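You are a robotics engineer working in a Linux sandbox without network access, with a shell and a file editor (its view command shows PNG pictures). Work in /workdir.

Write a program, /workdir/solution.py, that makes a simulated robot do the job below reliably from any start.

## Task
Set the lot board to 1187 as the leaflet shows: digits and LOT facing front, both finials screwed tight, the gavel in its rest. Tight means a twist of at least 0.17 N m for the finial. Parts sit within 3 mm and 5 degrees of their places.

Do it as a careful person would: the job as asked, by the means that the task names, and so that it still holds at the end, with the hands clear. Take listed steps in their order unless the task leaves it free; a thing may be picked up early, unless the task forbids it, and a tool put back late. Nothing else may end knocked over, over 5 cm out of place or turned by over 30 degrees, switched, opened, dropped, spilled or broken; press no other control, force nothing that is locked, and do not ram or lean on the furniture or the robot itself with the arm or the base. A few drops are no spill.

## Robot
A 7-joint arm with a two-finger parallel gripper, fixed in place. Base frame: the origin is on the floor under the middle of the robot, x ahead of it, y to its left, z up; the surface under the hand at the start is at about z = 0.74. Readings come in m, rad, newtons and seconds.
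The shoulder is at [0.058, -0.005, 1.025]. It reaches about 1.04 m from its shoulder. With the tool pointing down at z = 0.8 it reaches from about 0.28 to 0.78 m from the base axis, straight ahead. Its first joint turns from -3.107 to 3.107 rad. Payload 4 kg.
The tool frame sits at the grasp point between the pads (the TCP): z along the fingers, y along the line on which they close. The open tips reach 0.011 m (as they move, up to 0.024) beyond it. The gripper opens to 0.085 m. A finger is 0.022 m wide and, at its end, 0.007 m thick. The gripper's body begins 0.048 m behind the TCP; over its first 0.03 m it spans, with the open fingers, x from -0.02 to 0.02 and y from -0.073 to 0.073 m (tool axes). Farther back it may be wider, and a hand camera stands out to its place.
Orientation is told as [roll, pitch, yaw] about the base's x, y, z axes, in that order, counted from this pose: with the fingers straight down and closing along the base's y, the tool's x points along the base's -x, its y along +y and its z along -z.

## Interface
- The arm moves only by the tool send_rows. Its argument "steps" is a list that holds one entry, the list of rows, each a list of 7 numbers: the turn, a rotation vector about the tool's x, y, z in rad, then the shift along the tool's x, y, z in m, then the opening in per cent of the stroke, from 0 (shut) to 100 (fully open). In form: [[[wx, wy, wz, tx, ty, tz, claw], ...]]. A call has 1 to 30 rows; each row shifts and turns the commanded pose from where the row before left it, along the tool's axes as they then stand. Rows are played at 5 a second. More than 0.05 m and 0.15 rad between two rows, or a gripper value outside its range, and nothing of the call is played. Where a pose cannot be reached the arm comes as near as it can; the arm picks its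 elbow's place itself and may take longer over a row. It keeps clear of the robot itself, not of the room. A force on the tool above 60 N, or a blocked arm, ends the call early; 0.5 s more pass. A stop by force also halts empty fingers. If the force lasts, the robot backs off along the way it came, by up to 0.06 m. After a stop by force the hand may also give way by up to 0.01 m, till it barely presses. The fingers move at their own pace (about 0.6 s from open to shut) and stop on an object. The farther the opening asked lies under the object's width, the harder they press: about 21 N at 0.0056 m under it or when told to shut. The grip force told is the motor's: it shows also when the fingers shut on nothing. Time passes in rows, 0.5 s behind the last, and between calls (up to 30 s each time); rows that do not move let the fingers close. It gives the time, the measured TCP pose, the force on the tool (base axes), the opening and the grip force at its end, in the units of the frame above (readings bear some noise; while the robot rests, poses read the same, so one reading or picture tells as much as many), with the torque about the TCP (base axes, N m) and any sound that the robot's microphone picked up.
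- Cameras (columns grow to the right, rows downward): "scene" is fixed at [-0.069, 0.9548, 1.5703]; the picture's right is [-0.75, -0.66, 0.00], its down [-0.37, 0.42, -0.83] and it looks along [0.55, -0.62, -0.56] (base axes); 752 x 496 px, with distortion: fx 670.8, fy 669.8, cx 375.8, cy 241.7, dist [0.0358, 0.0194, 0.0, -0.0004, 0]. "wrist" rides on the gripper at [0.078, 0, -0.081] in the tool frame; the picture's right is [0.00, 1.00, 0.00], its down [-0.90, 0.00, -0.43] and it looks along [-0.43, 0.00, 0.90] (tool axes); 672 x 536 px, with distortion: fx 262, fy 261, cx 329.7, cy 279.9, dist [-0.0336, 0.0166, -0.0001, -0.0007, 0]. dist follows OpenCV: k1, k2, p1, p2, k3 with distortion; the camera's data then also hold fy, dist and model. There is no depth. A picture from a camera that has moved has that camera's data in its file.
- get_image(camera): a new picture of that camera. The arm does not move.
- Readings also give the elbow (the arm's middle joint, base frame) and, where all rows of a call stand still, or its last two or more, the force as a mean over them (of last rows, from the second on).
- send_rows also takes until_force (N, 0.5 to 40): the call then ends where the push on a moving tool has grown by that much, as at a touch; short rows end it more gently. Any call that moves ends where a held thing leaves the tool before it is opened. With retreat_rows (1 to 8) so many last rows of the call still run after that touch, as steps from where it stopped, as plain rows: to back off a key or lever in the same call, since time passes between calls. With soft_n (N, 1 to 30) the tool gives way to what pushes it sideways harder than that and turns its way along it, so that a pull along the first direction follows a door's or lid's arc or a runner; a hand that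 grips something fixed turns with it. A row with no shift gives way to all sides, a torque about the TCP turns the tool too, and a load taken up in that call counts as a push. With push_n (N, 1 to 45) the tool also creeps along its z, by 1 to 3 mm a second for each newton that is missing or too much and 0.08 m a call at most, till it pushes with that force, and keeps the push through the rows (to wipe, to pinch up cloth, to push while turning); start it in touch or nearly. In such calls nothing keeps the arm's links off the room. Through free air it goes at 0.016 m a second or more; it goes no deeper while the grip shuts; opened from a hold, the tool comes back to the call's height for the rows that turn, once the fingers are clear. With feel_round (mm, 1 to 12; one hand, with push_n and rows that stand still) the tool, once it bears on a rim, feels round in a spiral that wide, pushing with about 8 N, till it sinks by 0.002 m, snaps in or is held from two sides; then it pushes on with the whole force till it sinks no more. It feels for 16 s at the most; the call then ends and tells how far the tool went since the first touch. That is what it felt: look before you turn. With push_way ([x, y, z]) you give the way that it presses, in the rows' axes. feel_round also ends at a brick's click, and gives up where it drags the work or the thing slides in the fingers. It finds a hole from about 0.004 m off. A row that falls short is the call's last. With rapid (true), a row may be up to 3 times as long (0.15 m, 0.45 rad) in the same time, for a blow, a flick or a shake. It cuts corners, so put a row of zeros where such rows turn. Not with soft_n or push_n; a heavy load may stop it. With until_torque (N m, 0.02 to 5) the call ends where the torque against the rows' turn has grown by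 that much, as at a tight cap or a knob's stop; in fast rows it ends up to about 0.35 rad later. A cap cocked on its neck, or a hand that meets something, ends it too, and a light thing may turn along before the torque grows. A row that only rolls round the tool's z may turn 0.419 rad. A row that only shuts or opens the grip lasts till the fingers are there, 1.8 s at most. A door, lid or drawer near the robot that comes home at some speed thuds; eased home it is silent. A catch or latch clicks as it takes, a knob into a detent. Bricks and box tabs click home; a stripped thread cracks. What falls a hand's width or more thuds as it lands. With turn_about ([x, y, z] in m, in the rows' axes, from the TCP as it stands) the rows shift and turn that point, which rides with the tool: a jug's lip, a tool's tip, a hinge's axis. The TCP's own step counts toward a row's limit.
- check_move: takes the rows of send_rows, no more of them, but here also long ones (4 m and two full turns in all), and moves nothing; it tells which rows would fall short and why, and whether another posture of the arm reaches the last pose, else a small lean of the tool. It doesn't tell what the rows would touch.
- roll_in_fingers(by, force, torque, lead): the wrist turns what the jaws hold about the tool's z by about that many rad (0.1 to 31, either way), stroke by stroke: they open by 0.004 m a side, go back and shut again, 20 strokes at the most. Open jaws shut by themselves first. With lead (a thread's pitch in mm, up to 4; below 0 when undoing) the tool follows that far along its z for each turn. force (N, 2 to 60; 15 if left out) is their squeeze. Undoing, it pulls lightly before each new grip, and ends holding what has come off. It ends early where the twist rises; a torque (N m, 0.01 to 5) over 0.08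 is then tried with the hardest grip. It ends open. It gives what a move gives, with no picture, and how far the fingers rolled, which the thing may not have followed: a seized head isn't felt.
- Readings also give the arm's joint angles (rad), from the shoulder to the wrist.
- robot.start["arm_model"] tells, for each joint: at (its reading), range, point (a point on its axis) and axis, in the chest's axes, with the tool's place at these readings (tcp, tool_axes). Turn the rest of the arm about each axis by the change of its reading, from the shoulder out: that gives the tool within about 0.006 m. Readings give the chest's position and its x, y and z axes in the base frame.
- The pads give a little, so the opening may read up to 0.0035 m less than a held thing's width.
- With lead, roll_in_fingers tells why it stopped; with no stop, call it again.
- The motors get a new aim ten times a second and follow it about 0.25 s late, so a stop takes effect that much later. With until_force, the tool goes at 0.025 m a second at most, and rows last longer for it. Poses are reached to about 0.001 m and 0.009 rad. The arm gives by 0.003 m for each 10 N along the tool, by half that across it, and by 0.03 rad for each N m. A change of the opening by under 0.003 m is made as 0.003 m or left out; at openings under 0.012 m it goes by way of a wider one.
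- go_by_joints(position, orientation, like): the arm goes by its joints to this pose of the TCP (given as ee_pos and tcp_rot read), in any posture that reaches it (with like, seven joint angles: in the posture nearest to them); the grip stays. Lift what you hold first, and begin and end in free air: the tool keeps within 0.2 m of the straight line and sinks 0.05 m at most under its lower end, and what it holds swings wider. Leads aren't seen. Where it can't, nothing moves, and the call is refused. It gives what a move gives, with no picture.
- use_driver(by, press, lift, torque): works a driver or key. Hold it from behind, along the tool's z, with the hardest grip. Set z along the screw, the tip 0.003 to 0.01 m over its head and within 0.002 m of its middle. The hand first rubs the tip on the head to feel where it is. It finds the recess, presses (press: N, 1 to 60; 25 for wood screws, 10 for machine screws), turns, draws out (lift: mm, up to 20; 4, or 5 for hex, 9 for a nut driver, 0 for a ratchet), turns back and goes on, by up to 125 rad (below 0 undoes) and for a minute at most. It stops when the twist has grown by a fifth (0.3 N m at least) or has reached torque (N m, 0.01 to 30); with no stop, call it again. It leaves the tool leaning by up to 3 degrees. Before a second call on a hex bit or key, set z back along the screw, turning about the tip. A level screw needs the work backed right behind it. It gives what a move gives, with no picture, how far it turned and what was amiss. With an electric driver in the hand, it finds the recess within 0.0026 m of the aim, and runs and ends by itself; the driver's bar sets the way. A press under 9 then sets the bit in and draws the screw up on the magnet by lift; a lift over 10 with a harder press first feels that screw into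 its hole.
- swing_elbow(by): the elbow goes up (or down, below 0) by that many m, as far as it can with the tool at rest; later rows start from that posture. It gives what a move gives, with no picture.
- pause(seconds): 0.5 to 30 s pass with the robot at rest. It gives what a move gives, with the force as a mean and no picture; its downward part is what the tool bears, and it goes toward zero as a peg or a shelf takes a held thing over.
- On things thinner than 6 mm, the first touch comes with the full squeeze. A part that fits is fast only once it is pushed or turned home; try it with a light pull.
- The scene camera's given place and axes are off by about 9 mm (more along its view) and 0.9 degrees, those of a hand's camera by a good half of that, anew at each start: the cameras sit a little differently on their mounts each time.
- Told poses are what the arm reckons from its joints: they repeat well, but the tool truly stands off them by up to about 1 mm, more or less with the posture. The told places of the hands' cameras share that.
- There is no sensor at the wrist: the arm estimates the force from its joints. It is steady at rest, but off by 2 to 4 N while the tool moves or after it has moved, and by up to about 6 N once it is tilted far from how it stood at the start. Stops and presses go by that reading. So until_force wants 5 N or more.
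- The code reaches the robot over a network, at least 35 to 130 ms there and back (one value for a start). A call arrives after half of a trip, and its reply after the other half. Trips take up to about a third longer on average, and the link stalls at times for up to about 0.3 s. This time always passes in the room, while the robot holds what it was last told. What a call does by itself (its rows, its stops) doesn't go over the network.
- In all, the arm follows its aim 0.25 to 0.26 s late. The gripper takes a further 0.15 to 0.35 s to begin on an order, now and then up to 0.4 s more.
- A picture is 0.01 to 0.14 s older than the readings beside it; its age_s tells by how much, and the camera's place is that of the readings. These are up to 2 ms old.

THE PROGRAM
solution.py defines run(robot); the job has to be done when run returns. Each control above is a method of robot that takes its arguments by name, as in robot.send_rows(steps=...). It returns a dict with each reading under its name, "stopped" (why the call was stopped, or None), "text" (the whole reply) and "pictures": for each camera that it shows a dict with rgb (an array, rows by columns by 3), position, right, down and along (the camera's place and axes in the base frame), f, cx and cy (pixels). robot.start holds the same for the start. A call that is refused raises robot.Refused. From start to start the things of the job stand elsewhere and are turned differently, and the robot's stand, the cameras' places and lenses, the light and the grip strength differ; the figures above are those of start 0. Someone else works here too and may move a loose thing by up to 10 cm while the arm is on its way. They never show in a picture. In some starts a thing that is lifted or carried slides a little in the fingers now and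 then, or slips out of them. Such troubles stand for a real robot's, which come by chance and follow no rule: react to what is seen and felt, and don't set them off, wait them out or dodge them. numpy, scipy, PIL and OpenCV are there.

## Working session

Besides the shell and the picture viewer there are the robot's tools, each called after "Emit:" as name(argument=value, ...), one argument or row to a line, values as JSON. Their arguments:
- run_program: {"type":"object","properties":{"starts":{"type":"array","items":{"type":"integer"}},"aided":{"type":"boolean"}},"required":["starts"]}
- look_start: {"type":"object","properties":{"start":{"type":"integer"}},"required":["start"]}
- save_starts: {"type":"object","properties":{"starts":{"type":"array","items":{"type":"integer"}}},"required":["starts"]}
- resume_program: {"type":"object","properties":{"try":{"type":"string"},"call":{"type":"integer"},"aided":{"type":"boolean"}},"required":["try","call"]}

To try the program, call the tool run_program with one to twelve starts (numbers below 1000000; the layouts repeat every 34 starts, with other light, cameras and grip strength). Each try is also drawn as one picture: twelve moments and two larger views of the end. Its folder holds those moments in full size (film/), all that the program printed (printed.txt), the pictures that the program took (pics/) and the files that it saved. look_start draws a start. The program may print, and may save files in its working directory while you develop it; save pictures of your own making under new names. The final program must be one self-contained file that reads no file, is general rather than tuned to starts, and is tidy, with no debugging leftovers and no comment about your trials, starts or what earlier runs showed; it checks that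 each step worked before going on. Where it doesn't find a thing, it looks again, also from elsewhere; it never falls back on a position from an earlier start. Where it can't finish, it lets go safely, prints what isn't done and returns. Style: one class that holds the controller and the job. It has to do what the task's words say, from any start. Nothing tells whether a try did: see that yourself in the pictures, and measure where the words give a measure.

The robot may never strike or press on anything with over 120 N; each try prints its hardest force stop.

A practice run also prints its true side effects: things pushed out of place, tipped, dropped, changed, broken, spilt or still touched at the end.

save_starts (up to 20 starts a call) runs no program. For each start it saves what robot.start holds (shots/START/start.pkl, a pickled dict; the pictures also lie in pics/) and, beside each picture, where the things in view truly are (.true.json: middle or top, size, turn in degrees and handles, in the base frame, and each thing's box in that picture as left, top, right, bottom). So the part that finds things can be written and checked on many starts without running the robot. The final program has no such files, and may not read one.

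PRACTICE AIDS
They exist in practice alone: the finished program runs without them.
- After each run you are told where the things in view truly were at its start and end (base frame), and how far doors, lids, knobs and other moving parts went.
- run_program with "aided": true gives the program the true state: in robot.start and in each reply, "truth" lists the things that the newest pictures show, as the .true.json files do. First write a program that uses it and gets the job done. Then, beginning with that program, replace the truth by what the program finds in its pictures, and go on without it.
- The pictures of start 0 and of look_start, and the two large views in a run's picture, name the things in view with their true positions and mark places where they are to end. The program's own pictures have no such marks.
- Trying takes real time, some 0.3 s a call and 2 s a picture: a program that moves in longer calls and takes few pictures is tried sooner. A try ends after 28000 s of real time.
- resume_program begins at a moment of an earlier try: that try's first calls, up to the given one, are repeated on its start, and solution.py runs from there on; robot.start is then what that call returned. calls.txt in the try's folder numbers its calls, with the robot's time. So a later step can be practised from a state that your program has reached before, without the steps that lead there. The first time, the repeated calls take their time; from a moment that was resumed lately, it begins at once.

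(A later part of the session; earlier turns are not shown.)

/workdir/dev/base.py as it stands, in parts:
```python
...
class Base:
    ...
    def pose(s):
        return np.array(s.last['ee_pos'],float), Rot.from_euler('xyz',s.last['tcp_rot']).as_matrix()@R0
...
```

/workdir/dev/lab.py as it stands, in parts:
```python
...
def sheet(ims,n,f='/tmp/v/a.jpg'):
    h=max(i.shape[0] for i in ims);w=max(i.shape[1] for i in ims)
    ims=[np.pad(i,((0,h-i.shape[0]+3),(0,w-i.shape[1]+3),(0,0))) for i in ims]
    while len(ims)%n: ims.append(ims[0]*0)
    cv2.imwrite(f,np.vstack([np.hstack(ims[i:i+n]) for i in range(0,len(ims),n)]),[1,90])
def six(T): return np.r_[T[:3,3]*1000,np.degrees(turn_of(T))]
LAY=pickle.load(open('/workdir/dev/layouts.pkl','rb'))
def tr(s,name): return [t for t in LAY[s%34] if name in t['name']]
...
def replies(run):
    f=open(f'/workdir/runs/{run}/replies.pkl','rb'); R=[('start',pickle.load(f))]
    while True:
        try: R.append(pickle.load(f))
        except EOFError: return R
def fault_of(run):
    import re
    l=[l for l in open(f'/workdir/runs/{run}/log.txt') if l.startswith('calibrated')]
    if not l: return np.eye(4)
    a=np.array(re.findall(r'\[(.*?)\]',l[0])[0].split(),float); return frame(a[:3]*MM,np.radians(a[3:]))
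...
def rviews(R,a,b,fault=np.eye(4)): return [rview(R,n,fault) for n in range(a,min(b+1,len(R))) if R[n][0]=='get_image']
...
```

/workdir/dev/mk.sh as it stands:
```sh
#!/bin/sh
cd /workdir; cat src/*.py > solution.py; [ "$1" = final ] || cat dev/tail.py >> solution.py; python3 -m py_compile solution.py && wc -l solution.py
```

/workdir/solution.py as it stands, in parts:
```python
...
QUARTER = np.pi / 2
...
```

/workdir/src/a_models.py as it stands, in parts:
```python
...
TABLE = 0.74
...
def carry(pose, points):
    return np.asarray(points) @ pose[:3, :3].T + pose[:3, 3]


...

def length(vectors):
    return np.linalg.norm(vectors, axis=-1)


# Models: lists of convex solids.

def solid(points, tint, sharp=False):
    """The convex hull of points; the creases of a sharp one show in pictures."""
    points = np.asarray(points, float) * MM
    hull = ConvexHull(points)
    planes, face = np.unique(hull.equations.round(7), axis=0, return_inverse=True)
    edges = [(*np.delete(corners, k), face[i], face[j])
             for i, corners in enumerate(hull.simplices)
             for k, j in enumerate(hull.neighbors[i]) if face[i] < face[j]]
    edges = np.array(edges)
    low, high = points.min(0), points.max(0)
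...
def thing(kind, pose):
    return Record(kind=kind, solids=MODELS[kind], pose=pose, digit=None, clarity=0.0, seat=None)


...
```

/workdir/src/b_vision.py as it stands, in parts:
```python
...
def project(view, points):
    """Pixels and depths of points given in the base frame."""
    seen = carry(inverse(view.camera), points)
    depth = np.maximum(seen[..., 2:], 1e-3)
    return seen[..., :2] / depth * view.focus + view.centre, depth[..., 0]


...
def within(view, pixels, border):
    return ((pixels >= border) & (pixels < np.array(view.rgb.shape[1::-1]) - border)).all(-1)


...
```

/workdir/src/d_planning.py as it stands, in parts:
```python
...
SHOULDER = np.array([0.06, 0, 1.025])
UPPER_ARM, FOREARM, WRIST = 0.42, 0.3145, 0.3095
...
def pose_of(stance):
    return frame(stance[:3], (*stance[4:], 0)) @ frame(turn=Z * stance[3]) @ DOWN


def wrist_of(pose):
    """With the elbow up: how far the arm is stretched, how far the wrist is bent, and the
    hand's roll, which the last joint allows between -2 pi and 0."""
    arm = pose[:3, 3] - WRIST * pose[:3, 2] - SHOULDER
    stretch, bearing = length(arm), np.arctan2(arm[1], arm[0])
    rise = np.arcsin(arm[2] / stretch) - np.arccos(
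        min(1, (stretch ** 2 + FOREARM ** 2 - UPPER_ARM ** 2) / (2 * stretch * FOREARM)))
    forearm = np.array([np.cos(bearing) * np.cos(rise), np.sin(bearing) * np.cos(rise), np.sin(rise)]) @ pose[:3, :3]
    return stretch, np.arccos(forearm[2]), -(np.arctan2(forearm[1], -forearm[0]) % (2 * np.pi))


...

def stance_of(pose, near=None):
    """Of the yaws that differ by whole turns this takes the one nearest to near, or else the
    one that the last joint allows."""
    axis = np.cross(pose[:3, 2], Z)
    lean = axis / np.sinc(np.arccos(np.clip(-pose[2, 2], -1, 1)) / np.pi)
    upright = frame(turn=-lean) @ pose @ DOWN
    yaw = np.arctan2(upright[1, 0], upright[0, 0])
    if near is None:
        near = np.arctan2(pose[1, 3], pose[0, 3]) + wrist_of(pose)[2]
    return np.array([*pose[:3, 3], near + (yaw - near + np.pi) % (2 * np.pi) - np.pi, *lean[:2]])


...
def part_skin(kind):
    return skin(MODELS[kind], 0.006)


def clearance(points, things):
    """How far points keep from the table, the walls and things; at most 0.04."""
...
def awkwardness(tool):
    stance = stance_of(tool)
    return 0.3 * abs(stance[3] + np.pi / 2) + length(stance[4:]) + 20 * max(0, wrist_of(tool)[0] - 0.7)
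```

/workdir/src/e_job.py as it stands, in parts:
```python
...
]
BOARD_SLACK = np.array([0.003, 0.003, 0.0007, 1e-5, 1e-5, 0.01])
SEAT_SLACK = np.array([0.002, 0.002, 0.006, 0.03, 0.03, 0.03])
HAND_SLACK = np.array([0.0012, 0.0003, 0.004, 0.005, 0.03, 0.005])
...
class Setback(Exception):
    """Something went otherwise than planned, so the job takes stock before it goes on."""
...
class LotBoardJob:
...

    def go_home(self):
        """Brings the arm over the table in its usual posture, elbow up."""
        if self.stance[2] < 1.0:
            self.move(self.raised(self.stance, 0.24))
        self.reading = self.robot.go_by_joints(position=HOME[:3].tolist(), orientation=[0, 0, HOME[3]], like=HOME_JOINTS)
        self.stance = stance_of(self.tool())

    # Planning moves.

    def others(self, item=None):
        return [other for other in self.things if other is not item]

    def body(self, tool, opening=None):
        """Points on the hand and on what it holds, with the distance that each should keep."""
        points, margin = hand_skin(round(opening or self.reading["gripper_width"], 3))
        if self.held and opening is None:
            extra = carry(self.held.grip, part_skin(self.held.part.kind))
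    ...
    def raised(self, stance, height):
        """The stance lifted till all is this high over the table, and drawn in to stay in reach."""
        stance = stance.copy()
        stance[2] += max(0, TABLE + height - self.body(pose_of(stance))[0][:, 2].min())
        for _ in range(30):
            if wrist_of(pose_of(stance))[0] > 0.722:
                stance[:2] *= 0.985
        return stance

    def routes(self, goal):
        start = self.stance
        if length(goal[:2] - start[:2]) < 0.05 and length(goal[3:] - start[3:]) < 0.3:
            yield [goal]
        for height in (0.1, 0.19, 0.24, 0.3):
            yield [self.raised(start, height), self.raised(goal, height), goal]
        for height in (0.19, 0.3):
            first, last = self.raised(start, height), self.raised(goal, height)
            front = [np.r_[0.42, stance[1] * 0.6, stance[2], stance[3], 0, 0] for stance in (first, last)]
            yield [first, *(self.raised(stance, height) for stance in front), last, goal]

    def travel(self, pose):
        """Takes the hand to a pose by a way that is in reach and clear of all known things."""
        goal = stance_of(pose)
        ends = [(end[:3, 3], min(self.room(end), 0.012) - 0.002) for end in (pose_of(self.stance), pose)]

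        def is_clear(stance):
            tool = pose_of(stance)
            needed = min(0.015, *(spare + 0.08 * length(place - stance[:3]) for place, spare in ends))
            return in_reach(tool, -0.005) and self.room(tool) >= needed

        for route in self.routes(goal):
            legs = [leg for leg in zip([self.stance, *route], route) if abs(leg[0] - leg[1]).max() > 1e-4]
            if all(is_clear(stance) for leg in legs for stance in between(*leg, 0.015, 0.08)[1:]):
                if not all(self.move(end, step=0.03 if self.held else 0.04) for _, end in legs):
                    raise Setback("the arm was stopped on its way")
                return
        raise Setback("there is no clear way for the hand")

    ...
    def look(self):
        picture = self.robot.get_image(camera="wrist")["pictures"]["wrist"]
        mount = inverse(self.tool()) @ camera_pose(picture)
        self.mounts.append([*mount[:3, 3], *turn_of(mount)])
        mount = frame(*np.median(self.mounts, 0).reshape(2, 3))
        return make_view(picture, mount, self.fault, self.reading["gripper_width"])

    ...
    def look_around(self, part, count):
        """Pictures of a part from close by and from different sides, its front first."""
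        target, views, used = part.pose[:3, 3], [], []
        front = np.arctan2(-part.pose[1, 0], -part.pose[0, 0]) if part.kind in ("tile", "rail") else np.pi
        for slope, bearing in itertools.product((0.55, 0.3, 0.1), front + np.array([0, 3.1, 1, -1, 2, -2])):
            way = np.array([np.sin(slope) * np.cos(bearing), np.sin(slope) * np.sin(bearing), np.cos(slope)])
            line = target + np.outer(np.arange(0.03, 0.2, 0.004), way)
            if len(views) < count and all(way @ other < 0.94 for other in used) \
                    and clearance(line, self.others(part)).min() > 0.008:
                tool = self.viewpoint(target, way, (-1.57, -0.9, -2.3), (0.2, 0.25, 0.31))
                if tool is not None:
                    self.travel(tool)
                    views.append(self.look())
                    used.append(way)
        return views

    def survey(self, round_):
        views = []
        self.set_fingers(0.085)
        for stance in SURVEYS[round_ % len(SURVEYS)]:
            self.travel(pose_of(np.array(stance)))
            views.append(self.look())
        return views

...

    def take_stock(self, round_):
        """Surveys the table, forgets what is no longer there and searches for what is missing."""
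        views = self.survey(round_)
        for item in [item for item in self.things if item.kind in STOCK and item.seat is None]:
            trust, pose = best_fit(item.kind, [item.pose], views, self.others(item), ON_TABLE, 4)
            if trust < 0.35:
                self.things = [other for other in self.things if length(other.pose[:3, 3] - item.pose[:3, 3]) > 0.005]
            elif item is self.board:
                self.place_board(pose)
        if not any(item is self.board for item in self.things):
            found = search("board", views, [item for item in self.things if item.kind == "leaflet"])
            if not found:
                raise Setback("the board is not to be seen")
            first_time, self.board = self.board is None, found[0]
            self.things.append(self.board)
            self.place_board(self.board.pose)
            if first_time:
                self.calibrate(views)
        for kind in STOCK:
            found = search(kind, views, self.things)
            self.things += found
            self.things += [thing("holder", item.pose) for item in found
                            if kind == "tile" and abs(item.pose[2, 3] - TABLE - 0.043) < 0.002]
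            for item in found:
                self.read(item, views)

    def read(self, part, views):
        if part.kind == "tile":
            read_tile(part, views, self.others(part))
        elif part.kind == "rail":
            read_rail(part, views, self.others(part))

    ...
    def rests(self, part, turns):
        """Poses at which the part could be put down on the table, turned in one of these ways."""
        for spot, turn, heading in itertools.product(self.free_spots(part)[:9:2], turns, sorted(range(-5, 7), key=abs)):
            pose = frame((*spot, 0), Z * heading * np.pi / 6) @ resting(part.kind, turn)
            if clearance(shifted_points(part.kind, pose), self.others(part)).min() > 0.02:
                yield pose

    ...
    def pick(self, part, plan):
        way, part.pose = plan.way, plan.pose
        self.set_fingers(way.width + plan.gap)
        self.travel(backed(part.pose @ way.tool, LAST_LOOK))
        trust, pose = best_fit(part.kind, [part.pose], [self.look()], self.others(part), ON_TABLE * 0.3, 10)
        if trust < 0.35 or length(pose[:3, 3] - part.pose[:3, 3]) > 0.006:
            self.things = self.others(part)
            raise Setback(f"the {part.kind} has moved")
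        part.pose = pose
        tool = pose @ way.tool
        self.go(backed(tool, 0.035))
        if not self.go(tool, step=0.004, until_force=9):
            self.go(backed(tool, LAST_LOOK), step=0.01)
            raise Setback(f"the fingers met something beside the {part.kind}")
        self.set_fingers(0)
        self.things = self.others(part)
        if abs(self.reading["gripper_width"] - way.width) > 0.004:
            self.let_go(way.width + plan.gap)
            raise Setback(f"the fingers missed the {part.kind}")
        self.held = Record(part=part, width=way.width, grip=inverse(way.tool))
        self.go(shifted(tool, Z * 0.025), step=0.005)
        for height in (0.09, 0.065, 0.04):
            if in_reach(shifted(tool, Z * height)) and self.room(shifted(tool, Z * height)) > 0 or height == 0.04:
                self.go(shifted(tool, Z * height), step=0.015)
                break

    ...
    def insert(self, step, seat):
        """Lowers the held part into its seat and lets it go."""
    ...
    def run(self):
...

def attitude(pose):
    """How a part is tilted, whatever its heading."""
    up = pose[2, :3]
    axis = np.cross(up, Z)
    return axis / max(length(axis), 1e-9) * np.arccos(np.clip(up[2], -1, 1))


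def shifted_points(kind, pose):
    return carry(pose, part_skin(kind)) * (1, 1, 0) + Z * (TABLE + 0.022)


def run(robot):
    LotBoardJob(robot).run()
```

```bash
cd /workdir && python3 - <<'E'
def sub(f,a,b,c=1):
    s=open(f).read(); assert s.count(a)>=1,(f,a); open(f,'w').write(s.replace(a,b,c))
def cut(f,a,b,new):
    s=open(f).read(); i=s.index(a); j=s.index(b,i); open(f,'w').write(s[:i]+new+s[j:])
D='src/d_planning.py'; J='src/e_job.py'; A='src/a_models.py'
cut(D,'def wrist_of','def stance_of','''def posture(pose):
    """How the arm holds a pose with its elbow up: how far it is stretched, the upper arm's
    lean, the wrist's bend and the hand's roll, which the last joint allows from -2 pi to 0."""
    arm = pose[:3, 3] - WRIST * pose[:3, 2] - SHOULDER
    stretch, bearing = length(arm), np.arctan2(arm[1], arm[0])
    along = (stretch ** 2 + UPPER_ARM ** 2 - FOREARM ** 2) / (2 * stretch)
    lean = np.arccos(arm[2] / stretch) - np.arccos(min(1, along / UPPER_ARM))
    forearm = arm - UPPER_ARM * direction(lean, bearing)
    forearm = forearm @ pose[:3, :3] / length(forearm)
    return Record(stretch=stretch, lean=lean, bend=np.arccos(forearm[2]),
                  roll=-(np.arctan2(forearm[1], -forearm[0]) % (2 * np.pi)))


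def in_reach(pose, spare=0.0):
    arm = posture(pose)
    return (0.3 < arm.stretch < 0.726 - spare and arm.lean > 0.1 + 10 * spare and 0.4 < arm.bend < 1.97
            and abs(arm.roll + np.pi) < np.pi - 0.3 - 20 * spare)


''')
sub(D,"wrist_of(pose)[2]","posture(pose).roll"); sub(D,"wrist_of(tool)[0]","posture(tool).stretch")
sub(A,'''def length(vectors):
    return np.linalg.norm(vectors, axis=-1)
''','''def length(vectors):
    return np.linalg.norm(vectors, axis=-1)


def direction(slope, bearing):
    """The unit vector that leans from the vertical by slope."""
    return np.array([np.sin(slope) * np.cos(bearing), np.sin(slope) * np.sin(bearing), np.cos(slope)])


def attitude(pose):
    """How a part is tilted, whatever its heading, as a rotation vector."""
    up = pose[2, :3]
    axis = np.cross(up, Z) + 1e-9 * X
    return axis / length(axis) * np.arccos(np.clip(up[2], -1, 1))
''')
cut(J,'def attitude','def run(robot)','')
cut(J,'HOME = ','BOARD_SLACK','''HOME = np.array([0.48, 0.1, 1.09, -np.pi / 2, 0, 0])
HOME_JOINTS = [0.25, 0.3, 0, 1.4, 0, 1.45, 1.35]
SURVEYS = [
    [(0.43, 0.35), (0.43, 0.8), (0.6, 0.85), (0.6, 0.55), (0.6, 0.2), (0.6, -0.15), (0.6, -0.5), (0.43, -0.55), (0.43, -0.1)],
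    [(0.43, 0.15), (0.43, 0.6), (0.55, 0.95), (0.61, 0.7), (0.61, 0.38), (0.61, 0.03), (0.61, -0.3), (0.55, -0.7), (0.43, -0.3)],
]
''')
sub(J,"SEAT_SLACK = np.array([0.002, 0.002, 0.006, 0.03, 0.03, 0.03])","SEAT_SLACK = np.array([0.0004, 0.0004, 0.006, 0.01, 0.01, 0.01])")
sub(J,'''        for _ in range(30):
            if wrist_of(pose_of(stance))[0] > 0.722:
                stance[:2] *= 0.985
''','''        for _ in range(30):
            arm = posture(pose_of(stance))
            stance[:2] *= 0.985 if arm.stretch > 0.722 else 1.02 if arm.lean < 0.18 else 1
''')
sub(J,"lifted till all is this high over the table, and drawn in to stay in reach","lifted till all is this high over the table, and drawn in or out to stay in reach")
sub(J,"np.r_[0.42, stance[1] * 0.6,","np.r_[0.47, stance[1] * 0.6,")
sub(J,'''        goal = stance_of(pose)
        ends =''','''        self.mind_elbow()
        goal = stance_of(pose)
        ends =''')
sub(J,'''    # Planning moves.
''','''    def mind_elbow(self):
        """The elbow wanders sideways as the arm works; this brings it up again."""
        tool = self.tool()
        sideways = np.cross(Z, tool[:3, 3] - WRIST * tool[:3, 2] - SHOULDER)
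        if abs((self.reading["elbow"] - SHOULDER) @ sideways) > 0.07 * length(sideways):
            self.reading = self.robot.swing_elbow(by=0.2)

    # Planning moves.
''')
sub(J,"            way = np.array([np.sin(slope) * np.cos(bearing), np.sin(slope) * np.sin(bearing), np.cos(slope)])\n","            way = direction(slope, bearing)\n")
cut(J,"        for stance in SURVEYS","            views.append(self.look())\n        return views\n\n    def calibrate",'''        for radius, bearing in SURVEYS[round_ % 2]:
            place = SHOULDER + radius * direction(QUARTER, bearing) + Z * 0.06
            self.travel(pose_of(np.r_[place, bearing - QUARTER * (1 + round_ % 3 / 2), 0, 0]))
''')
sub(J,'''            self.things += found
            self.things += [thing("holder", item.pose) for item in found
                            if kind == "tile" and abs(item.pose[2, 3] - TABLE - 0.043) < 0.002]
''','''            self.things += found
''')
sub(J,'''            if trust < 0.35:
                self.things = [other for other in self.things if length(other.pose[:3, 3] - item.pose[:3, 3]) > 0.005]
''','''            if trust < 0.35:
                self.forget(item)
''')
sub(J,'''    def take_stock(self''','''    def forget(self, item):
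        """Strikes a thing from the known ones, with the piece of holder that it stood in."""
        self.things = [other for other in self.things if length(other.pose[:3, 3] - item.pose[:3, 3]) > 0.005]

    def take_stock(self''')
sub(J,'''        if trust < 0.35:
            self.things = others
            raise Setback(f"the {part.kind} is not where it was")
        part.pose = pose
        self.read(part, views)
''','''        if trust < 0.35:
            self.forget(part)
            raise Setback(f"the {part.kind} is not where it was")
        part.pose = pose
        self.read(part, views)
''')
sub(J,'''            self.things = self.others(part)
            raise Setback(f"the {part.kind} has moved")''','''            self.forget(part)
            raise Setback(f"the {part.kind} has moved")''')
sub(J,"if clearance(shifted_points(part.kind, pose), self.others(part)).min() > 0.02:","shadow = carry(pose, part_skin(part.kind)) * (1, 1, 0) + Z * (TABLE + 0.022)\n            if clearance(shadow, self.others(part)).min() > 0.02:")
E
dev/mk.sh
```

```text
1295 solution.py
```

Emit:
run_program(
  starts=[8,3],
  aided=true,
)

```text
start 8: the program ran to its end; ended at 530 s after 342 calls; force stops 0; side effects: none; picture: runs/009_start8/film.png
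truly, at the start (base frame, m): number one tile middle [0.457, 0.327, 0.783], turned -79.0 degrees; number one tile middle [0.597, 0.286, 0.783], turned -117.0 degrees; number eight tile middle [0.654, 0.397, 0.783], turned -117.0 degrees; number seven tile middle [0.445, 0.388, 0.783], turned -79.0 degrees; header rail middle [0.58, -0.265, 0.755], turned -90.0 degrees; gavel middle [0.398, -0.235, 0.753], turned -60.0 degrees; finial middle [0.69, -0.191, 0.756], turned -93.0 degrees; finial middle [0.644, -0.118, 0.752], turned 41.0 degrees; number four tile middle [0.469, 0.266, 0.783], turned -79.0 degrees; lot board middle [0.53, 0.05, 0.808], turned -90.0 degrees; number three tile middle [0.625, 0.341, 0.783], turned -117.0 degrees; tile holder middle [0.457, 0.327, 0.751], turned -79.0 degrees; tile holder middle [0.625, 0.341, 0.751], turned -117.0 degrees; leaflet middle [0.827, 0.121, 0.873], turned -93.0 degrees
truly, at the end (base frame, m): number one tile middle [0.57, 0.129, 0.799], turned -90.0 degrees; number one tile middle [0.57, 0.076, 0.799], turned -90.0 degrees; number eight tile middle [0.57, 0.024, 0.799], turned -90.0 degrees; number seven tile middle [0.451, 0.389, 0.783], turned -79.0 degrees; header rail middle [0.58, -0.265, 0.755], turned -90.0 degrees; gavel middle [0.398, -0.235, 0.753], turned -60.0 degrees; finial middle [0.69, -0.191, 0.756], turned -93.0 degrees; finial middle [0.644, -0.118, 0.752], turned 41.0 degrees; lot board middle [0.53, 0.05, 0.808], turned -90.0 degrees; number four tile middle [0.469, 0.266, 0.783], turned -80.0 degrees; tile holder middle [0.458, 0.327, 0.751], turned -79.0 degrees; number three tile middle [0.625, 0.341, 0.783], turned -117.0 degrees; leaflet middle [0.827, 0.121, 0.873], turned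 -93.0 degrees; tile holder middle [0.625, 0.341, 0.751], turned -117.0 degrees
Done: tile 1 of 1187.
Done: tile 2 of 1187.
Done: tile 3 of 1187.
Taking stock again: the part slipped out of the fingers.
Taking stock again: the tile 4 of 1187 is not to be seen.
Taking stock again: the tile 4 of 1187 is not to be seen.
Taking stock again: the tile 4 of 1187 is not to be seen.
Taking stock again: the tile 4 of 1187 is not to be seen.
Taking stock again: the tile 4 of 1187 is not to be seen.
Taking stock again: the tile 4 of 1187 is not to be seen.
Taking stock again: the tile 4 of 1187 is not to be seen.
Not done: tile 4 of 1187.
Not done: header rail.
Not done: left finial.
Not done: right finial.
Not done: gavel.

start 3: the program ran to its end; ended at 1892 s after 1214 calls; force stops 0; side effects: none; picture: runs/009_start3/film.png
truly, at the start (base frame, m): number one tile middle [0.405, 0.388, 0.783], turned -85.0 degrees; number one tile middle [0.643, 0.327, 0.783], turned -57.0 degrees; number eight tile middle [0.575, 0.43, 0.783], turned -57.0 degrees; number seven tile middle [0.4, 0.45, 0.783], turned -85.0 degrees; header rail middle [0.714, -0.146, 0.755], turned -87.0 degrees; gavel middle [0.488, -0.183, 0.753], turned -79.0 degrees; finial middle [0.631, 0.017, 0.756], turned -69.0 degrees; finial middle [0.658, -0.181, 0.756], turned -104.0 degrees; number four tile middle [0.41, 0.326, 0.783], turned -85.0 degrees; tile holder middle [0.405, 0.388, 0.751], turned -85.0 degrees; lot board middle [0.53, 0.1, 0.808], turned -90.0 degrees; number three tile middle [0.609, 0.378, 0.783], turned -57.0 degrees; tile holder middle [0.609, 0.378, 0.751], turned -57.0 degrees
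truly, at the end (base frame, m): number one tile middle [0.57, 0.179, 0.799], turned -90.0 degrees; number one tile middle [0.57, 0.126, 0.799], turned -90.0 degrees; number eight tile middle [0.57, 0.075, 0.799], turned -90.0 degrees; number seven tile middle [0.57, 0.022, 0.799], turned -90.0 degrees; header rail middle [0.57, 0.101, 0.85], turned -90.0 degrees; gavel middle [0.471, -0.271, 0.753], turned -90.0 degrees; finial middle [0.57, 0.222, 0.881], turned -5.0 degrees; finial middle [0.57, -0.022, 0.881], turned -119.0 degrees; lot board middle [0.53, 0.1, 0.808], turned -90.0 degrees; number four tile middle [0.41, 0.326, 0.783], turned -85.0 degrees; number three tile middle [0.609, 0.378, 0.783], turned -56.0 degrees
Done: tile 1 of 1187.
Done: tile 2 of 1187.
Done: tile 3 of 1187.
Done: tile 4 of 1187.
Done: header rail.
Done: left finial.
Done: right finial.
Taking stock again: the gavel can't be taken the right way.
Taking stock again: the gavel can't be taken the right way.
Taking stock again: the gavel can't be taken the right way.
Taking stock again: the gavel can't be taken the right way.
Taking stock again: the gavel can't be taken the right way.
Taking stock again: the gavel can't be taken the right way.
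Taking stock again: the gavel can't be taken the right way.
Taking stock again: the gavel can't be taken the right way.
Not done: gavel.
```

```bash
cd /workdir && grep -n -A32 "DONE.*tile 3" runs/009_start8/log.txt | cut -c1-200; echo ......; grep -A75 "DONE.*tile 4" runs/009_start3/log.txt | grep -v "measure_grip" | cut -c1-330; grep DONE runs/009_start3/log.txt
```

```text
115:DONE #124 tile 3 of 1187 t 199.2 real 332
116-      fit #128 study tile 0.65 [444.1 387.2 783.   -0.   -0.   11.1] d [-0.2  0.2 -0.  -0.  -0.  -0.5] ERR [-0.9 -0.8 -0. ] yaw -79.0 tilt 0
117-      fit #128 study tile 0.65 [444.3 387.2 782.9  -0.1  -0.3  11. ] d [ 0.2 -0.  -0.1 -0.2 -0.3 -0.1] ERR [-0.7 -0.8 -0.1] yaw -79.0 tilt 0
118-  studied #128 tile 7 0.95 [444.1 387.2 783.   -0.   -0.   11.1]
119-  plan tile 4 of 1187 grasp [ 0.  0. 31.] [ 0.  0. -1.] gap 0.018 at [ 0.44  0.39  0.81 -1.38 -0.   -0.  ] to seat [ 0.57 -0.03  0.83 -1.57 -0.    0.  ]
120-      fit #131 pick tile 0.75 [444.1 387.6 783.   -0.   -0.   10.6] d [ 0.1  0.3 -0.  -0.   0.  -0.5] ERR [-0.9 -0.4 -0. ] yaw -79.0 tilt 0
121-      move #133 True [444.1 387.6 814.2] err [-0.7 -0.4 -0.8 -0.4 -2.6 -7.6] [1.8, -1.9, 0.7] 0.0277
122-  picked #136 0.0101 35.0
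123-   #137 send_rows heard: thud | stopped in row 4: the held thing left the tool; the commanded pose is now the measured one [1.5, -0.9, -0.2] [0.07, 0.21, -0.06] 0.0
124-SETBACK #137 in move the part slipped out of the fingers
125-      fit #156 take_stock board 0.70 [528.9  49.3 740.1  -0.    0.    0. ] d [ 0.  -0.2 -0.  -0.  -0.   0. ] ERR [-1.1 -0.7  0.1] yaw -90.0 tilt 0
126-      fit #156 take_stock leaflet 0.59 [732.1 126.7 740.   -0.   -0.   -4.1] d [-2.4  0.3  0.  -0.  -0.  -0.7] 
127-      fit #156 take_stock tile 0.50 [467.7 265.  783.   -0.    0.   10.1] d [-0.3 -0.5 -0.  -0.   0.  -1.1] ERR [  16.7 -124.     0. ] yaw -79.0 tilt 10
128-      fit #156 take_stock tile 0.67 [624.4 340.5 783.    0.   -0.  -26.8] d [-0.1 -0.2 -0.   0.  -0.  -0. ] ERR [173.4 -48.5  -0. ] yaw -79.0 tilt 10
129-      fit #156 take_stock rail 0.87 [ 578.7 -265.3  755.     0.     0.     0. ] d [-0.2  0.1 -0.   0.   0.  -0. ] ERR [-1.3 -0.3 -0. ] yaw -90.0 tilt 0
130-      fit #156 take_stock gavel 0.56 [ 351.6 -156.8  757.6    3.1    0.8   29.9] d [-0.2  0.  -0.  -0.   0.   0.4] ERR [-1.3 -0.1 -0.4] yaw -60.0 tilt 2
131-      fit #156 take_stock finial 0.75 [ 688.8 -191.4  747.     0.    -0.    -1.9] d [-0.6  0.7  0.  -0.  -0.  -0.3] ERR [-1.2 -0.4  0. ] yaw -93.0 tilt 0
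132-      fit #156 take_stock finial 0.71 [ 649.4 -112.4  751.9   84.   -38.1  -38.1] d [-0.3  0.   0.4 -0.   0.4 -0. ] ERR [-1.4 -0.3 -0.1] yaw 41.0 tilt 87
133-  stock #156 board None 0.0 [528.9  49.3 740.1  -0.    0.    0. ]
134-  stock #156 leaflet None 0.0 [734.5 126.2 740.   -0.   -0.   -3.4]
135-  stock #156 tile 4 0.62 [468.  265.5 783.   -0.    0.   11.2]
136-  stock #156 tile 3 0.79 [624.5 340.6 783.    0.   -0.  -26.7]
137-  stock #156 rail None 0.47 [ 578.9 -265.4  755.     0.    -0.     0.1]
138-  stock #156 gavel None 0.0 [ 351.8 -156.7  757.6    3.1    0.8   29.5]
139-  stock #156 finial None 0.0 [ 689.4 -192.1  747.     0.    -0.    -1.6]
140-  stock #156 finial None 0.0 [ 649.9 -112.4  751.9   83.9  -38.4  -38.4]
141-   #159 swing_elbow out of reach, approached as far as the arm can: row 1 [2.2, -0.5, -0.4] [-0.05, 0.22, -0.02] 0.0851
142-      fit #163 study tile 0.69 [467.6 265.  783.    0.    0.   10.6] d [-0.5 -0.4 -0.   0.   0.  -0.6] ERR [-1.4 -1.  -0. ] yaw -80.0 tilt 0
143-      fit #163 study tile 0.69 [467.6 265.  782.7  -0.1   0.2  10.4] d [ 0.  -0.  -0.3 -0.1  0.2 -0.2] ERR [-1.4 -1.  -0.3] yaw -80.0 tilt 0
144-  studied #163 tile 4 0.94 [467.6 265.  783.    0.    0.   10.6]
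145-      fit #167 study tile 0.67 [624.5 340.9 783.   -0.   -0.  -27. ] d [-0.2  0.2 -0.  -0.   0.  -0.3] ERR [-0.5 -0.1 -0. ] yaw -117.0 tilt 0
146-      fit #167 study tile 0.63 [624.5 340.8 782.6  -0.    0.3 -27.1] d [ 0.1 -0.  -0.4 -0.1  0.3 -0.1] ERR [-0.5 -0.2 -0.4] yaw -117.0 tilt 0
147-  studied #167 tile 3 0.94 [624.5 340.9 783.   -0.   -0.  -27. ]
......
DONE #141 tile 4 of 1187 t 232.5 real 385
      fit #149 study rail 0.92 [ 714.2 -145.   755.     0.    -0.     3.5] d [ 0.1  0.3  0.  -0.   0.  -0. ] ERR [0.2 1.  0. ] yaw -87.0 tilt 0
      fit #149 study rail 0.92 [ 713.9 -145.1  755.5   -0.1   -0.1    3.3] d [-0.3 -0.1  0.5 -0.1 -0.1 -0.1] ERR [-0.1  0.9  0.5] yaw -87.0 tilt 0
  studied #149 rail None 0.47 [ 714.2 -145.   755.     0.    -0.     3.5]
  plan header rail grasp [ 0. 30. 19.] [ 0.  0. -1.] gap 0.018 at [ 0.71 -0.12  0.77 -1.51  0.   -0.  ] to seat [ 0.57  0.13  0.87 -1.57  0.   -0.  ]
      fit #154 pick rail 0.95 [ 713.7 -145.6  755.     0.    -0.     3.5] d [-0.5 -0.5  0.   0.  -0.   0. ] ERR [-0.3  0.4  0. ] yaw -87.0 tilt 0
      move #156 True [ 711.9 -115.6  773.6] err [-0.8 -0.7 -0.7 -0.7  0.1 -1. ] [-0.7, 0.6, 0.8] 0.044
  picked #159 0.026 30.8
      fit #162 refit_board board 0.90 [529.9 100.8 739.7   0.   -0.    0.1] d [0.2 0.4 0.1 0.  0.  0.1] ERR [-0.1  0.8 -0.3] yaw -90.0 tilt 0
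      move #163 True [570.  130.4 913.1] err [ 0.7 -0.7 -1.1 -7.7  3.5  2.5] [-1.0, 0.5, -1.2] 0.026
      move #165 True [570.  130.4 868.1] err [ 0.5 -0.3 -0.3 -7.7  3.5  0.5] [-1.3, -0.4, 2.3] 0.026
      fit #168 refit_board board 0.89 [529.6 100.5 739.7   0.   -0.    0. ] d [-0.3 -0.3 -0.   0.   0.  -0. ] ERR [-0.4  0.5 -0.3] yaw -90.0 tilt 0
      fit #168 inspect rail 1.00 [569.6 100.7 852.1   0.1  -0.   -0.2] d [-0.   0.2  2.5  0.1 -0.  -0.2] ERR [-0.4 -0.3  2.1] yaw -90.0 tilt 0
DONE #168 header rail t 268.6 real 438
      fit #176 study finial 0.83 [631.   17.6 747.    0.   -0.    5. ] d [-0.1 -0.2  0.   0.  -0.   2.5] ERR [-0.   0.6  0. ] yaw -69.0 tilt 0
      fit #176 study finial 0.84 [630.9  17.3 747.9  -0.3  -0.1   7.2] d [-0.1 -0.3  0.9 -0.3 -0.1  2.1] ERR [-0.1  0.3  0.9] yaw -69.0 tilt 0
  studied #176 finial None 0.0 [631.   17.6 747.    0.   -0.    5. ]
  plan left finial grasp [ 0. -1. 21.] [ 0.    0.21 -0.98] gap 0.018 at [ 0.63  0.02  0.77 -3.05 -0.02  0.21] to seat [ 0.57  0.22  0.9  -1.57 -0.21 -0.  ]
      fit #181 pick finial 0.81 [630.4  17.6 747.    0.   -0.   95.4] d [0.1 0.6 0.  0.  0.  0.3] ERR [-0.6  0.6  0. ] yaw -69.0 tilt 0
      move #183 True [631.3  17.7 768. ] err [ 1.6  0.5  0.3  0.8  1.8 -0.3] [0.2, 0.2, 0.0] 0.0412
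  picked #186 0.024 30.3
      fit #190 refit_board board 0.95 [529.5 100.5 739.6   0.   -0.    0. ] d [-0.  -0.  -0.1  0.   0.  -0. ] ERR [-0.5  0.5 -0.4] yaw -90.0 tilt 0
      move #191 True [570.1 223.2 907.6] err [-0.1 -0.2 -1.9  4.  -6.9 -0.6] [-0.6, -0.3, -1.4] 0.024
      move #193 True [570.1 223.2 898.6] err [ 0.   0.8  0.9  5.  -1.9 -0.8] [-2.1, -0.2, 4.2] 0.024
      fit #196 refit_board board 0.93 [529.5 100.4 739.5   0.   -0.    0. ] d [-0. -0. -0.  0.  0.  0.] ERR [-0.5  0.4 -0.5] yaw -90.0 tilt 0
      fit #196 inspect finial 0.95 [ 569.4  222.6  878.4    0.     0.1 -180. ] d [ 0.  -0.1  0.9 -0.1  0.  -0. ] ERR [-0.6  0.6  0.4] yaw 15.0 tilt 0
      move #198 True [569.4 222.5 896.8] err [ 0.6  0.3 -1.8  6.1 -2.   4. ] [-0.8, 1.1, 1.5] 0.036
   #199 roll_in_fingers fingers rolled: 17.104 | strokes: 6 [-0.6, -1.2, -1.4] [0.11, -0.1, -0.01] 0.036
   #200 roll_in_fingers fingers rolled: 15.708 | strokes: 6 [-2.2, -0.5, -0.2] [0.06, -0.38, 0.15] 0.036
   #201 roll_in_fingers fingers rolled: 4.974 | strokes: 4 | stopped: the twist at the wrist rose to the torque asked for [-0.9, -0.8, -0.8] [0.1, -0.16, 0.0] 0.0364
      fit #205 refit_board board 0.97 [529.7 100.5 739.4   0.   -0.    0. ] d [ 0.2  0.1 -0.1  0.   0.  -0. ] ERR [-0.3  0.5 -0.6] yaw -90.0 tilt 0
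      fit #205 inspect finial 0.78 [569.5 222.5 872.8  -0.   -0.1   0. ] d [-0.1  0.   1.4 -0.  -0.1 -0. ] ERR [-0.5  0.5  0.8] yaw -5.0 tilt 0
DONE #205 left finial t 497.6 real 800
      fit #213 study finial 0.85 [ 658.5 -180.5  747.    -0.     0.    -6.9] d [-0.2  0.2  0.  -0.   0.  -3.4] ERR [0.5 0.5 0. ] yaw -104.0 tilt 0
      fit #213 study finial 0.85 [ 658.1 -180.5  747.7   -0.2    0.    -6.6] d [-0.3  0.   0.7 -0.2  0.   0.3] ERR [0.1 0.6 0.7] yaw -104.0 tilt 0
  studied #213 finial None 0.0 [ 658.5 -180.5  747.    -0.     0.    -6.9]
  plan right finial grasp [ 0.  0. 19.] [ 0.  0. -1.] gap 0.018 at [ 0.66 -0.18  0.77 -1.69 -0.    0.  ] to seat [ 0.57 -0.02  0.9  -1.57  0.   -0.  ]
      fit #218 pick finial 0.83 [ 658.3 -180.9  747.    -0.     0.    -7.1] d [-0.2 -0.4  0.   0.  -0.  -0.2] ERR [0.3 0.1 0. ] yaw -104.0 tilt 0
      move #220 True [ 658.3 -180.9  766.3] err [-0.8 -0.2  0.5 -0.7 -0.1 -1. ] [-0.1, -0.9, 0.2] 0.0424
  picked #223 0.0236 31.2
      fit #226 refit_board board 0.89 [529.7 100.4 739.6   0.   -0.    0. ] d [-0.  -0.1  0.2  0.   0.   0. ] ERR [-0.3  0.4 -0.4] yaw -90.0 tilt 0
      move #227 True [570.3 -21.6 906.9] err [-0.2  0.1  0.8  0.8  3.1 -3.2] [-0.9, 0.1, -1.3] 0.0236
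      move #229 True [570.3 -21.6 897.9] err [-0.  -0.5  1.   0.8  1.1 -1.2] [-0.8, -0.9, -1.0] 0.0236
      fit #232 refit_board board 0.93 [529.8 100.6 740.    0.   -0.    0.1] d [0.1 0.3 0.4 0.  0.  0. ] ERR [-0.2  0.6 -0. ] yaw -90.0 tilt 0
      fit #232 inspect finial 0.77 [569.7 -21.3 878.5  -0.   -0.1   0.1] d [-0.2 -0.   0.5 -0.  -0.1 -0. ] ERR [-0.3  0.7  0.5] yaw -99.0 tilt 0
      move #234 True [569.9 -21.3 897.3] err [ 0.1 -0.4  0.6 -4.2  2.  -2. ] [-0.5, -0.1, -0.8] 0.036
   #235 roll_in_fingers fingers rolled: 17.628 | strokes: 6 [-1.3, -0.8, -1.5] [0.12, -0.22, 0.04] 0.0364
   #236 roll_in_fingers fingers rolled: 15.708 | strokes: 6 [-0.2, -1.2, -2.3] [0.21, -0.08, 0.17] 0.0352
   #237 roll_in_fingers fingers rolled: 4.625 | strokes: 4 | stopped: the twist at the wrist rose to the torque asked for [-0.9, -0.8, -1.5] [0.1, -0.19, 0.12] 0.0356
      fit #241 refit_board board 0.93 [530.  100.4 740.    0.   -0.    0. ] d [ 0.2 -0.2  0.1 -0.  -0.  -0. ] ERR [-0.   0.4  0. ] yaw -90.0 tilt 0
      fit #241 inspect finial 0.74 [569.9 -21.6 872.6   0.   -0.    0. ] d [-0.1  0.   0.6  0.  -0.   0. ] ERR [-0.1  0.4  0.6] yaw -119.0 tilt 0
DONE #241 right finial t 718.3 real 1118
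      fit #248 study gavel 0.56 [470.  -94.1 757.6   3.1   0.3  11.7] d [-0.1 -0.6  0.  -0.   0.   0.2] ERR [ 0.4  0.4 -0.4] yaw -79.0 tilt 2
      fit #248 study gavel 0.58 [470.  -94.2 757.6   2.4  -0.4  11.4] d [-0.  -0.   0.1 -0.8 -0.6 -0.4] ERR [-0.2  0.2  1. ] yaw -79.0 tilt 2
  studied #248 gavel None 0.0 [470.  -94.1 757.6   3.1   0.3  11.7]
  plan gavel grasp [  0. -38.  18.] [ 0.  0. -1.] gap 0.018 at [ 0.48 -0.13  0.77 -1.37  0.05  0.01] to rest [ 0.47 -0.22  0.78 -1.57  0.   -0.  ]
      fit #253 pick gavel 0.57 [469.9 -94.3 757.6   3.1   0.3  11.4] d [-0.1 -0.2  0.  -0.  -0.  -0.3] ERR [-0.1  0.1 -0.4] yaw -79.0 tilt 2
      move #255 True [ 477.7 -132.5  773.7] err [ 0.   0.2 -0.6 -0.6  0.   5.1] [-0.6, -0.7, -0.5] 0.0292
DONE #55 tile 1 of 1187 t 109.2 real 173
DONE #82 tile 2 of 1187 t 147.8 real 241
DONE #115 tile 3 of 1187 t 195.1 real 322
DONE #141 tile 4 of 1187 t 232.5 real 385
DONE #168 header rail t 268.6 real 438
DONE #205 left finial t 497.6 real 800
DONE #241 right finial t 718.3 real 1118
```

```bash
cd /workdir; ls -la --time-style=full-iso runs/009_start8 runs/009_start3 | cut -c30-; nproc; grep -E "DONE" runs/009_start8/log.txt; sed -n 195,243p runs/009_start3/calls.txt | cut -c1-120; grep -A40 "DONE #241" runs/009_start3/log.txt | grep -v measure_grip | cut -c1-220 | tail -32
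```

```text
  4096 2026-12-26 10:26:37.073075711 +0000 .
  4096 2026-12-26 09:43:33.488981283 +0000 ..
 27552 1970-01-01 00:00:00.000000000 +0000 calls.txt
  4096 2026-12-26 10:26:36.653075696 +0000 film
428989 1970-01-01 00:00:00.000000000 +0000 film.png
 82863 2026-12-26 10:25:28.097073190 +0000 log.txt
 20480 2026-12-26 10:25:27.900774838 +0000 pics
   643 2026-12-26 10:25:32.377073347 +0000 printed.txt
921997 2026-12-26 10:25:32.377073347 +0000 replies.pkl
 64068 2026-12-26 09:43:33.398022594 +0000 solution.py



 4096 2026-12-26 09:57:24.441011654 +0000 .
 4096 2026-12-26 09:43:33.488981283 +0000 ..
 7379 1970-01-01 00:00:00.000000000 +0000 calls.txt
 4096 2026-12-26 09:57:24.281011648 +0000 film
01775 1970-01-01 00:00:00.000000000 +0000 film.png
33254 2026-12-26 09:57:03.193010877 +0000 log.txt
12288 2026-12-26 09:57:03.045680275 +0000 pics
  642 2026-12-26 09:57:05.397010958 +0000 printed.txt
75285 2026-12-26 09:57:05.397010958 +0000 replies.pkl
64068 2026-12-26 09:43:33.495568398 +0000 solution.py
2
DONE #54 tile 1 of 1187 t 109.5 real 174
DONE #82 tile 2 of 1187 t 147.5 real 238
DONE #124 tile 3 of 1187 t 199.2 real 332
195 309.5 s send_rows
196 309.6 s get_image
197 311.0 s send_rows
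198 313.4 s send_rows
199 378.2 s roll_in_fingers
200 449.9 s roll_in_fingers
201 489.3 s roll_in_fingers
202 490.6 s send_rows
203 492.5 s send_rows
204 497.6 s send_rows
205 497.7 s get_image
206 498.9 s send_rows
207 502.1 s send_rows
208 503.3 s send_rows
209 503.4 s get_image
210 504.3 s send_rows
211 506.4 s send_rows
212 507.3 s send_rows
213 507.4 s get_image
214 509.9 s send_rows
215 510.8 s send_rows
216 512.6 s send_rows
217 513.6 s send_rows
218 513.7 s get_image
219 514.6 s send_rows
220 517.0 s send_rows
221 518.8 s send_rows
222 520.6 s send_rows
223 522.2 s send_rows
224 523.1 s send_rows
225 525.2 s send_rows
226 525.6 s get_image
227 527.3 s send_rows
228 527.4 s get_image
229 530.1 s send_rows
230 531.4 s send_rows
231 533.2 s send_rows
232 533.3 s get_image
233 534.4 s send_rows
234 536.8 s send_rows
235 600.5 s roll_in_fingers
236 671.6 s roll_in_fingers
237 709.8 s roll_in_fingers
238 711.1 s send_rows
239 713.0 s send_rows
240 718.3 s send_rows
241 718.4 s get_image
242 720.7 s send_rows
243 721.5 s send_rows
DONE #241 right finial t 718.3 real 1118
      fit #248 study gavel 0.56 [470.  -94.1 757.6   3.1   0.3  11.7] d [-0.1 -0.6  0.  -0.   0.   0.2] ERR [ 0.4  0.4 -0.4] yaw -79.0 tilt 2
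      fit #248 study gavel 0.58 [470.  -94.2 757.6   2.4  -0.4  11.4] d [-0.  -0.   0.1 -0.8 -0.6 -0.4] ERR [-0.2  0.2  1. ] yaw -79.0 tilt 2
  studied #248 gavel None 0.0 [470.  -94.1 757.6   3.1   0.3  11.7]
  plan gavel grasp [  0. -38.  18.] [ 0.  0. -1.] gap 0.018 at [ 0.48 -0.13  0.77 -1.37  0.05  0.01] to rest [ 0.47 -0.22  0.78 -1.57  0.   -0.  ]
      fit #253 pick gavel 0.57 [469.9 -94.3 757.6   3.1   0.3  11.4] d [-0.1 -0.2  0.  -0.  -0.  -0.3] ERR [-0.1  0.1 -0.4] yaw -79.0 tilt 2
      move #255 True [ 477.7 -132.5  773.7] err [ 0.   0.2 -0.6 -0.6  0.   5.1] [-0.6, -0.7, -0.5] 0.0292
  picked #258 0.0136 30.7
      move #263 True [ 470.5 -217.8  787.1] err [ 0.5 -0.2 -0.2  6.7 -0.7  4.6] [-0.9, -0.7, -1.6] 0.0136
      move #264 True [ 470.5 -217.8  774.6] err [ 0.6 -0.3  0.2  6.7 -0.7  2.6] [0.0, -1.0, -0.5] 0.0136
      fit #274 study gavel 0.53 [ 470.4 -181.   757.6    0.    -0.    -0.1] d [ 0.4 -1.   0.   0.  -0.  -0.1] ERR [-0.8 -0.5  4.6] yaw -90.0 tilt 2
      fit #274 study gavel 0.58 [ 470.3 -181.   757.8    2.4   -0.8    0.1] d [-0.1 -0.   0.2  2.4 -0.8  0.2] ERR [-0.6 -0.5  1. ] yaw -90.0 tilt 2
  studied #274 gavel None 0.0 [ 470.4 -181.   757.6    0.    -0.    -0.1]
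  plan gavel grasp [  0. -38.  18.] [ 0.  0. -1.] gap 0.018 at [ 0.47 -0.22  0.78 -1.57  0.   -0.  ] to rest [ 0.47 -0.22  0.78 -1.57  0.   -0.  ]
      fit #279 pick gavel 0.58 [ 470.3 -181.1  757.6    0.    -0.     0. ] d [-0.  -0.1 -0.   0.   0.   0.2] ERR [-0.6 -0.6  4.6] yaw -90.0 tilt 2
      move #281 True [ 470.3 -219.1  775.8] err [ 0.1 -0.  -0.2 -0.5 -3.   4. ] [-1.1, 0.4, -0.7] 0.0292
  picked #284 0.0136 30.5
      move #287 True [ 470.6 -218.1  787.8] err [ 0.1 -0.1 -0.  -3.  -2.2  1.7] [-0.6, 0.0, -1.2] 0.0136
      move #288 True [ 470.6 -218.1  775.3] err [ 0.1 -0.7  0.3 -3.  -2.2  1.7] [-0.4, -1.1, -2.3] 0.0136
      fit #298 study gavel 0.53 [ 470.  -180.8  757.6    0.    -0.     0.4] d [ 0.  -0.8 -0.   0.  -0.   0.4] ERR [ 0.7 -0.3  4.6] yaw -90.0 tilt 2
      fit #298 study gavel 0.60 [ 470.  -180.8  757.2    2.2   -1.     0.1] d [-0.1 -0.  -0.4  2.2 -1.  -0.3] ERR [ 0.2 -0.2  0.7] yaw -90.0 tilt 2
  studied #298 gavel None 0.0 [ 470.  -180.8  757.6    0.    -0.     0.4]
  plan gavel grasp [  0. -38.  18.] [ 0.  0. -1.] gap 0.018 at [ 0.47 -0.22  0.78 -1.56  0.   -0.  ] to rest [ 0.47 -0.22  0.78 -1.57  0.   -0.  ]
      fit #303 pick gavel 0.53 [ 470.1 -180.7  757.6    0.    -0.     0.2] d [ 0.   0.1 -0.   0.   0.  -0.3] ERR [ 0.3 -0.2  4.6] yaw -90.0 tilt 2
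      move #305 True [ 470.2 -218.7  775.8] err [ 0.2 -0.3 -0.3  8.  -5.1  5.9] [-0.6, 0.5, -0.8] 0.0292
  picked #308 0.0136 30.7
      move #311 True [ 470.6 -218.7  787.3] err [-0.2 -0.1 -0.3 -0.8 -3.9 -0.3] [-1.2, 0.5, -2.6] 0.0136
      move #312 True [ 470.6 -218.7  774.8] err [ 0.3 -0.9  0.6  1.2 -3.9 -0.2] [-1.6, 0.7, 0.3] 0.0136
      fit #322 study gavel 0.51 [ 470.5 -181.   757.6    0.    -0.     0.4] d [ 0.5 -1.  -0.   0.  -0.   0.4] ERR [ 0.1 -0.5  4.6] yaw -90.0 tilt 2
      fit #322 study gavel 0.58 [ 470.3 -181.   757.2    2.3   -1.2    0.2] d [-0.2 -0.  -0.4  2.3 -1.2 -0.2] ERR [-0.4 -0.4  0.7] yaw -90.0 tilt 2
  studied #322 gavel None 0.0 [ 470.5 -181.   757.6    0.    -0.     0.4]
  plan gavel grasp [  0. -38.  18.] [ 0.  0. -1.] gap 0.018 at [ 0.47 -0.22  0.78 -1.56  0.   -0.  ] to rest [ 0.47 -0.22  0.78 -1.57  0.   -0.  ]
```

```bash
cd /workdir && rm -f /tmp/v/a.jpg; cat > /tmp/c.py <<'E'
import sys; sys.path.insert(0,'/workdir/dev')
from lab import *
R=replies('009_start8'); F=fault_of('009_start8'); V=rviews(R,138,170,F)
ims=[]
for v in V:
    p,d=project(v,np.array([.451,.389,.783]))
    if within(v,p,40):
        k=int(0.06/d*262); x,y=p.astype(int); a=np.pad(v.rgb,((99,99),(99,99),(0,0)))[y+99-k:y+99+k,x+99-k:x+99+k,::-1].astype(np.uint8)
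        ims.append(cv2.resize(a,(260,260),interpolation=cv2.INTER_CUBIC))
sheet(ims,4)
print([t for t in V[1].truth if 'seven' in t['name']])
print(R[137][1]['text'])
E
python3 /tmp/c.py
```

```text
[{'name': 'number seven tile', 'centre': [0.451, 0.389, 0.783], 'size': [0.046, 0.01, 0.07], 'yaw': -79.0, 'tilt': 10, 'foot_top_z': [0.748, 0.818]}]
time: 217.2
ee_pos: [0.4419, 0.3883, 0.9842]
tcp_rot: [0.007, -0.002, -1.386]
ft_force: [1.5, -0.9, -0.2]
moment: [0.07, 0.21, -0.06]
gripper_width: 0.0
finger_force: 28.7
joint angles: [0.595, 0.635, -0.377, 1.208, 0.234, 1.335, 0.798]
elbow: [0.2688, 0.1339, 1.365]
joints allow a turn about the tool's z of: [4.538, -2.618]
chest position: [0.0, -0.0001, 1.0248]
chest axes: [[1.0, 0.0, 0.0], [0.0, 1.0, 0.0], [0.0, 0.0, 1.0]]
heard: thud
stopped in row 4: the held thing left the tool; the commanded pose is now the measured one
```

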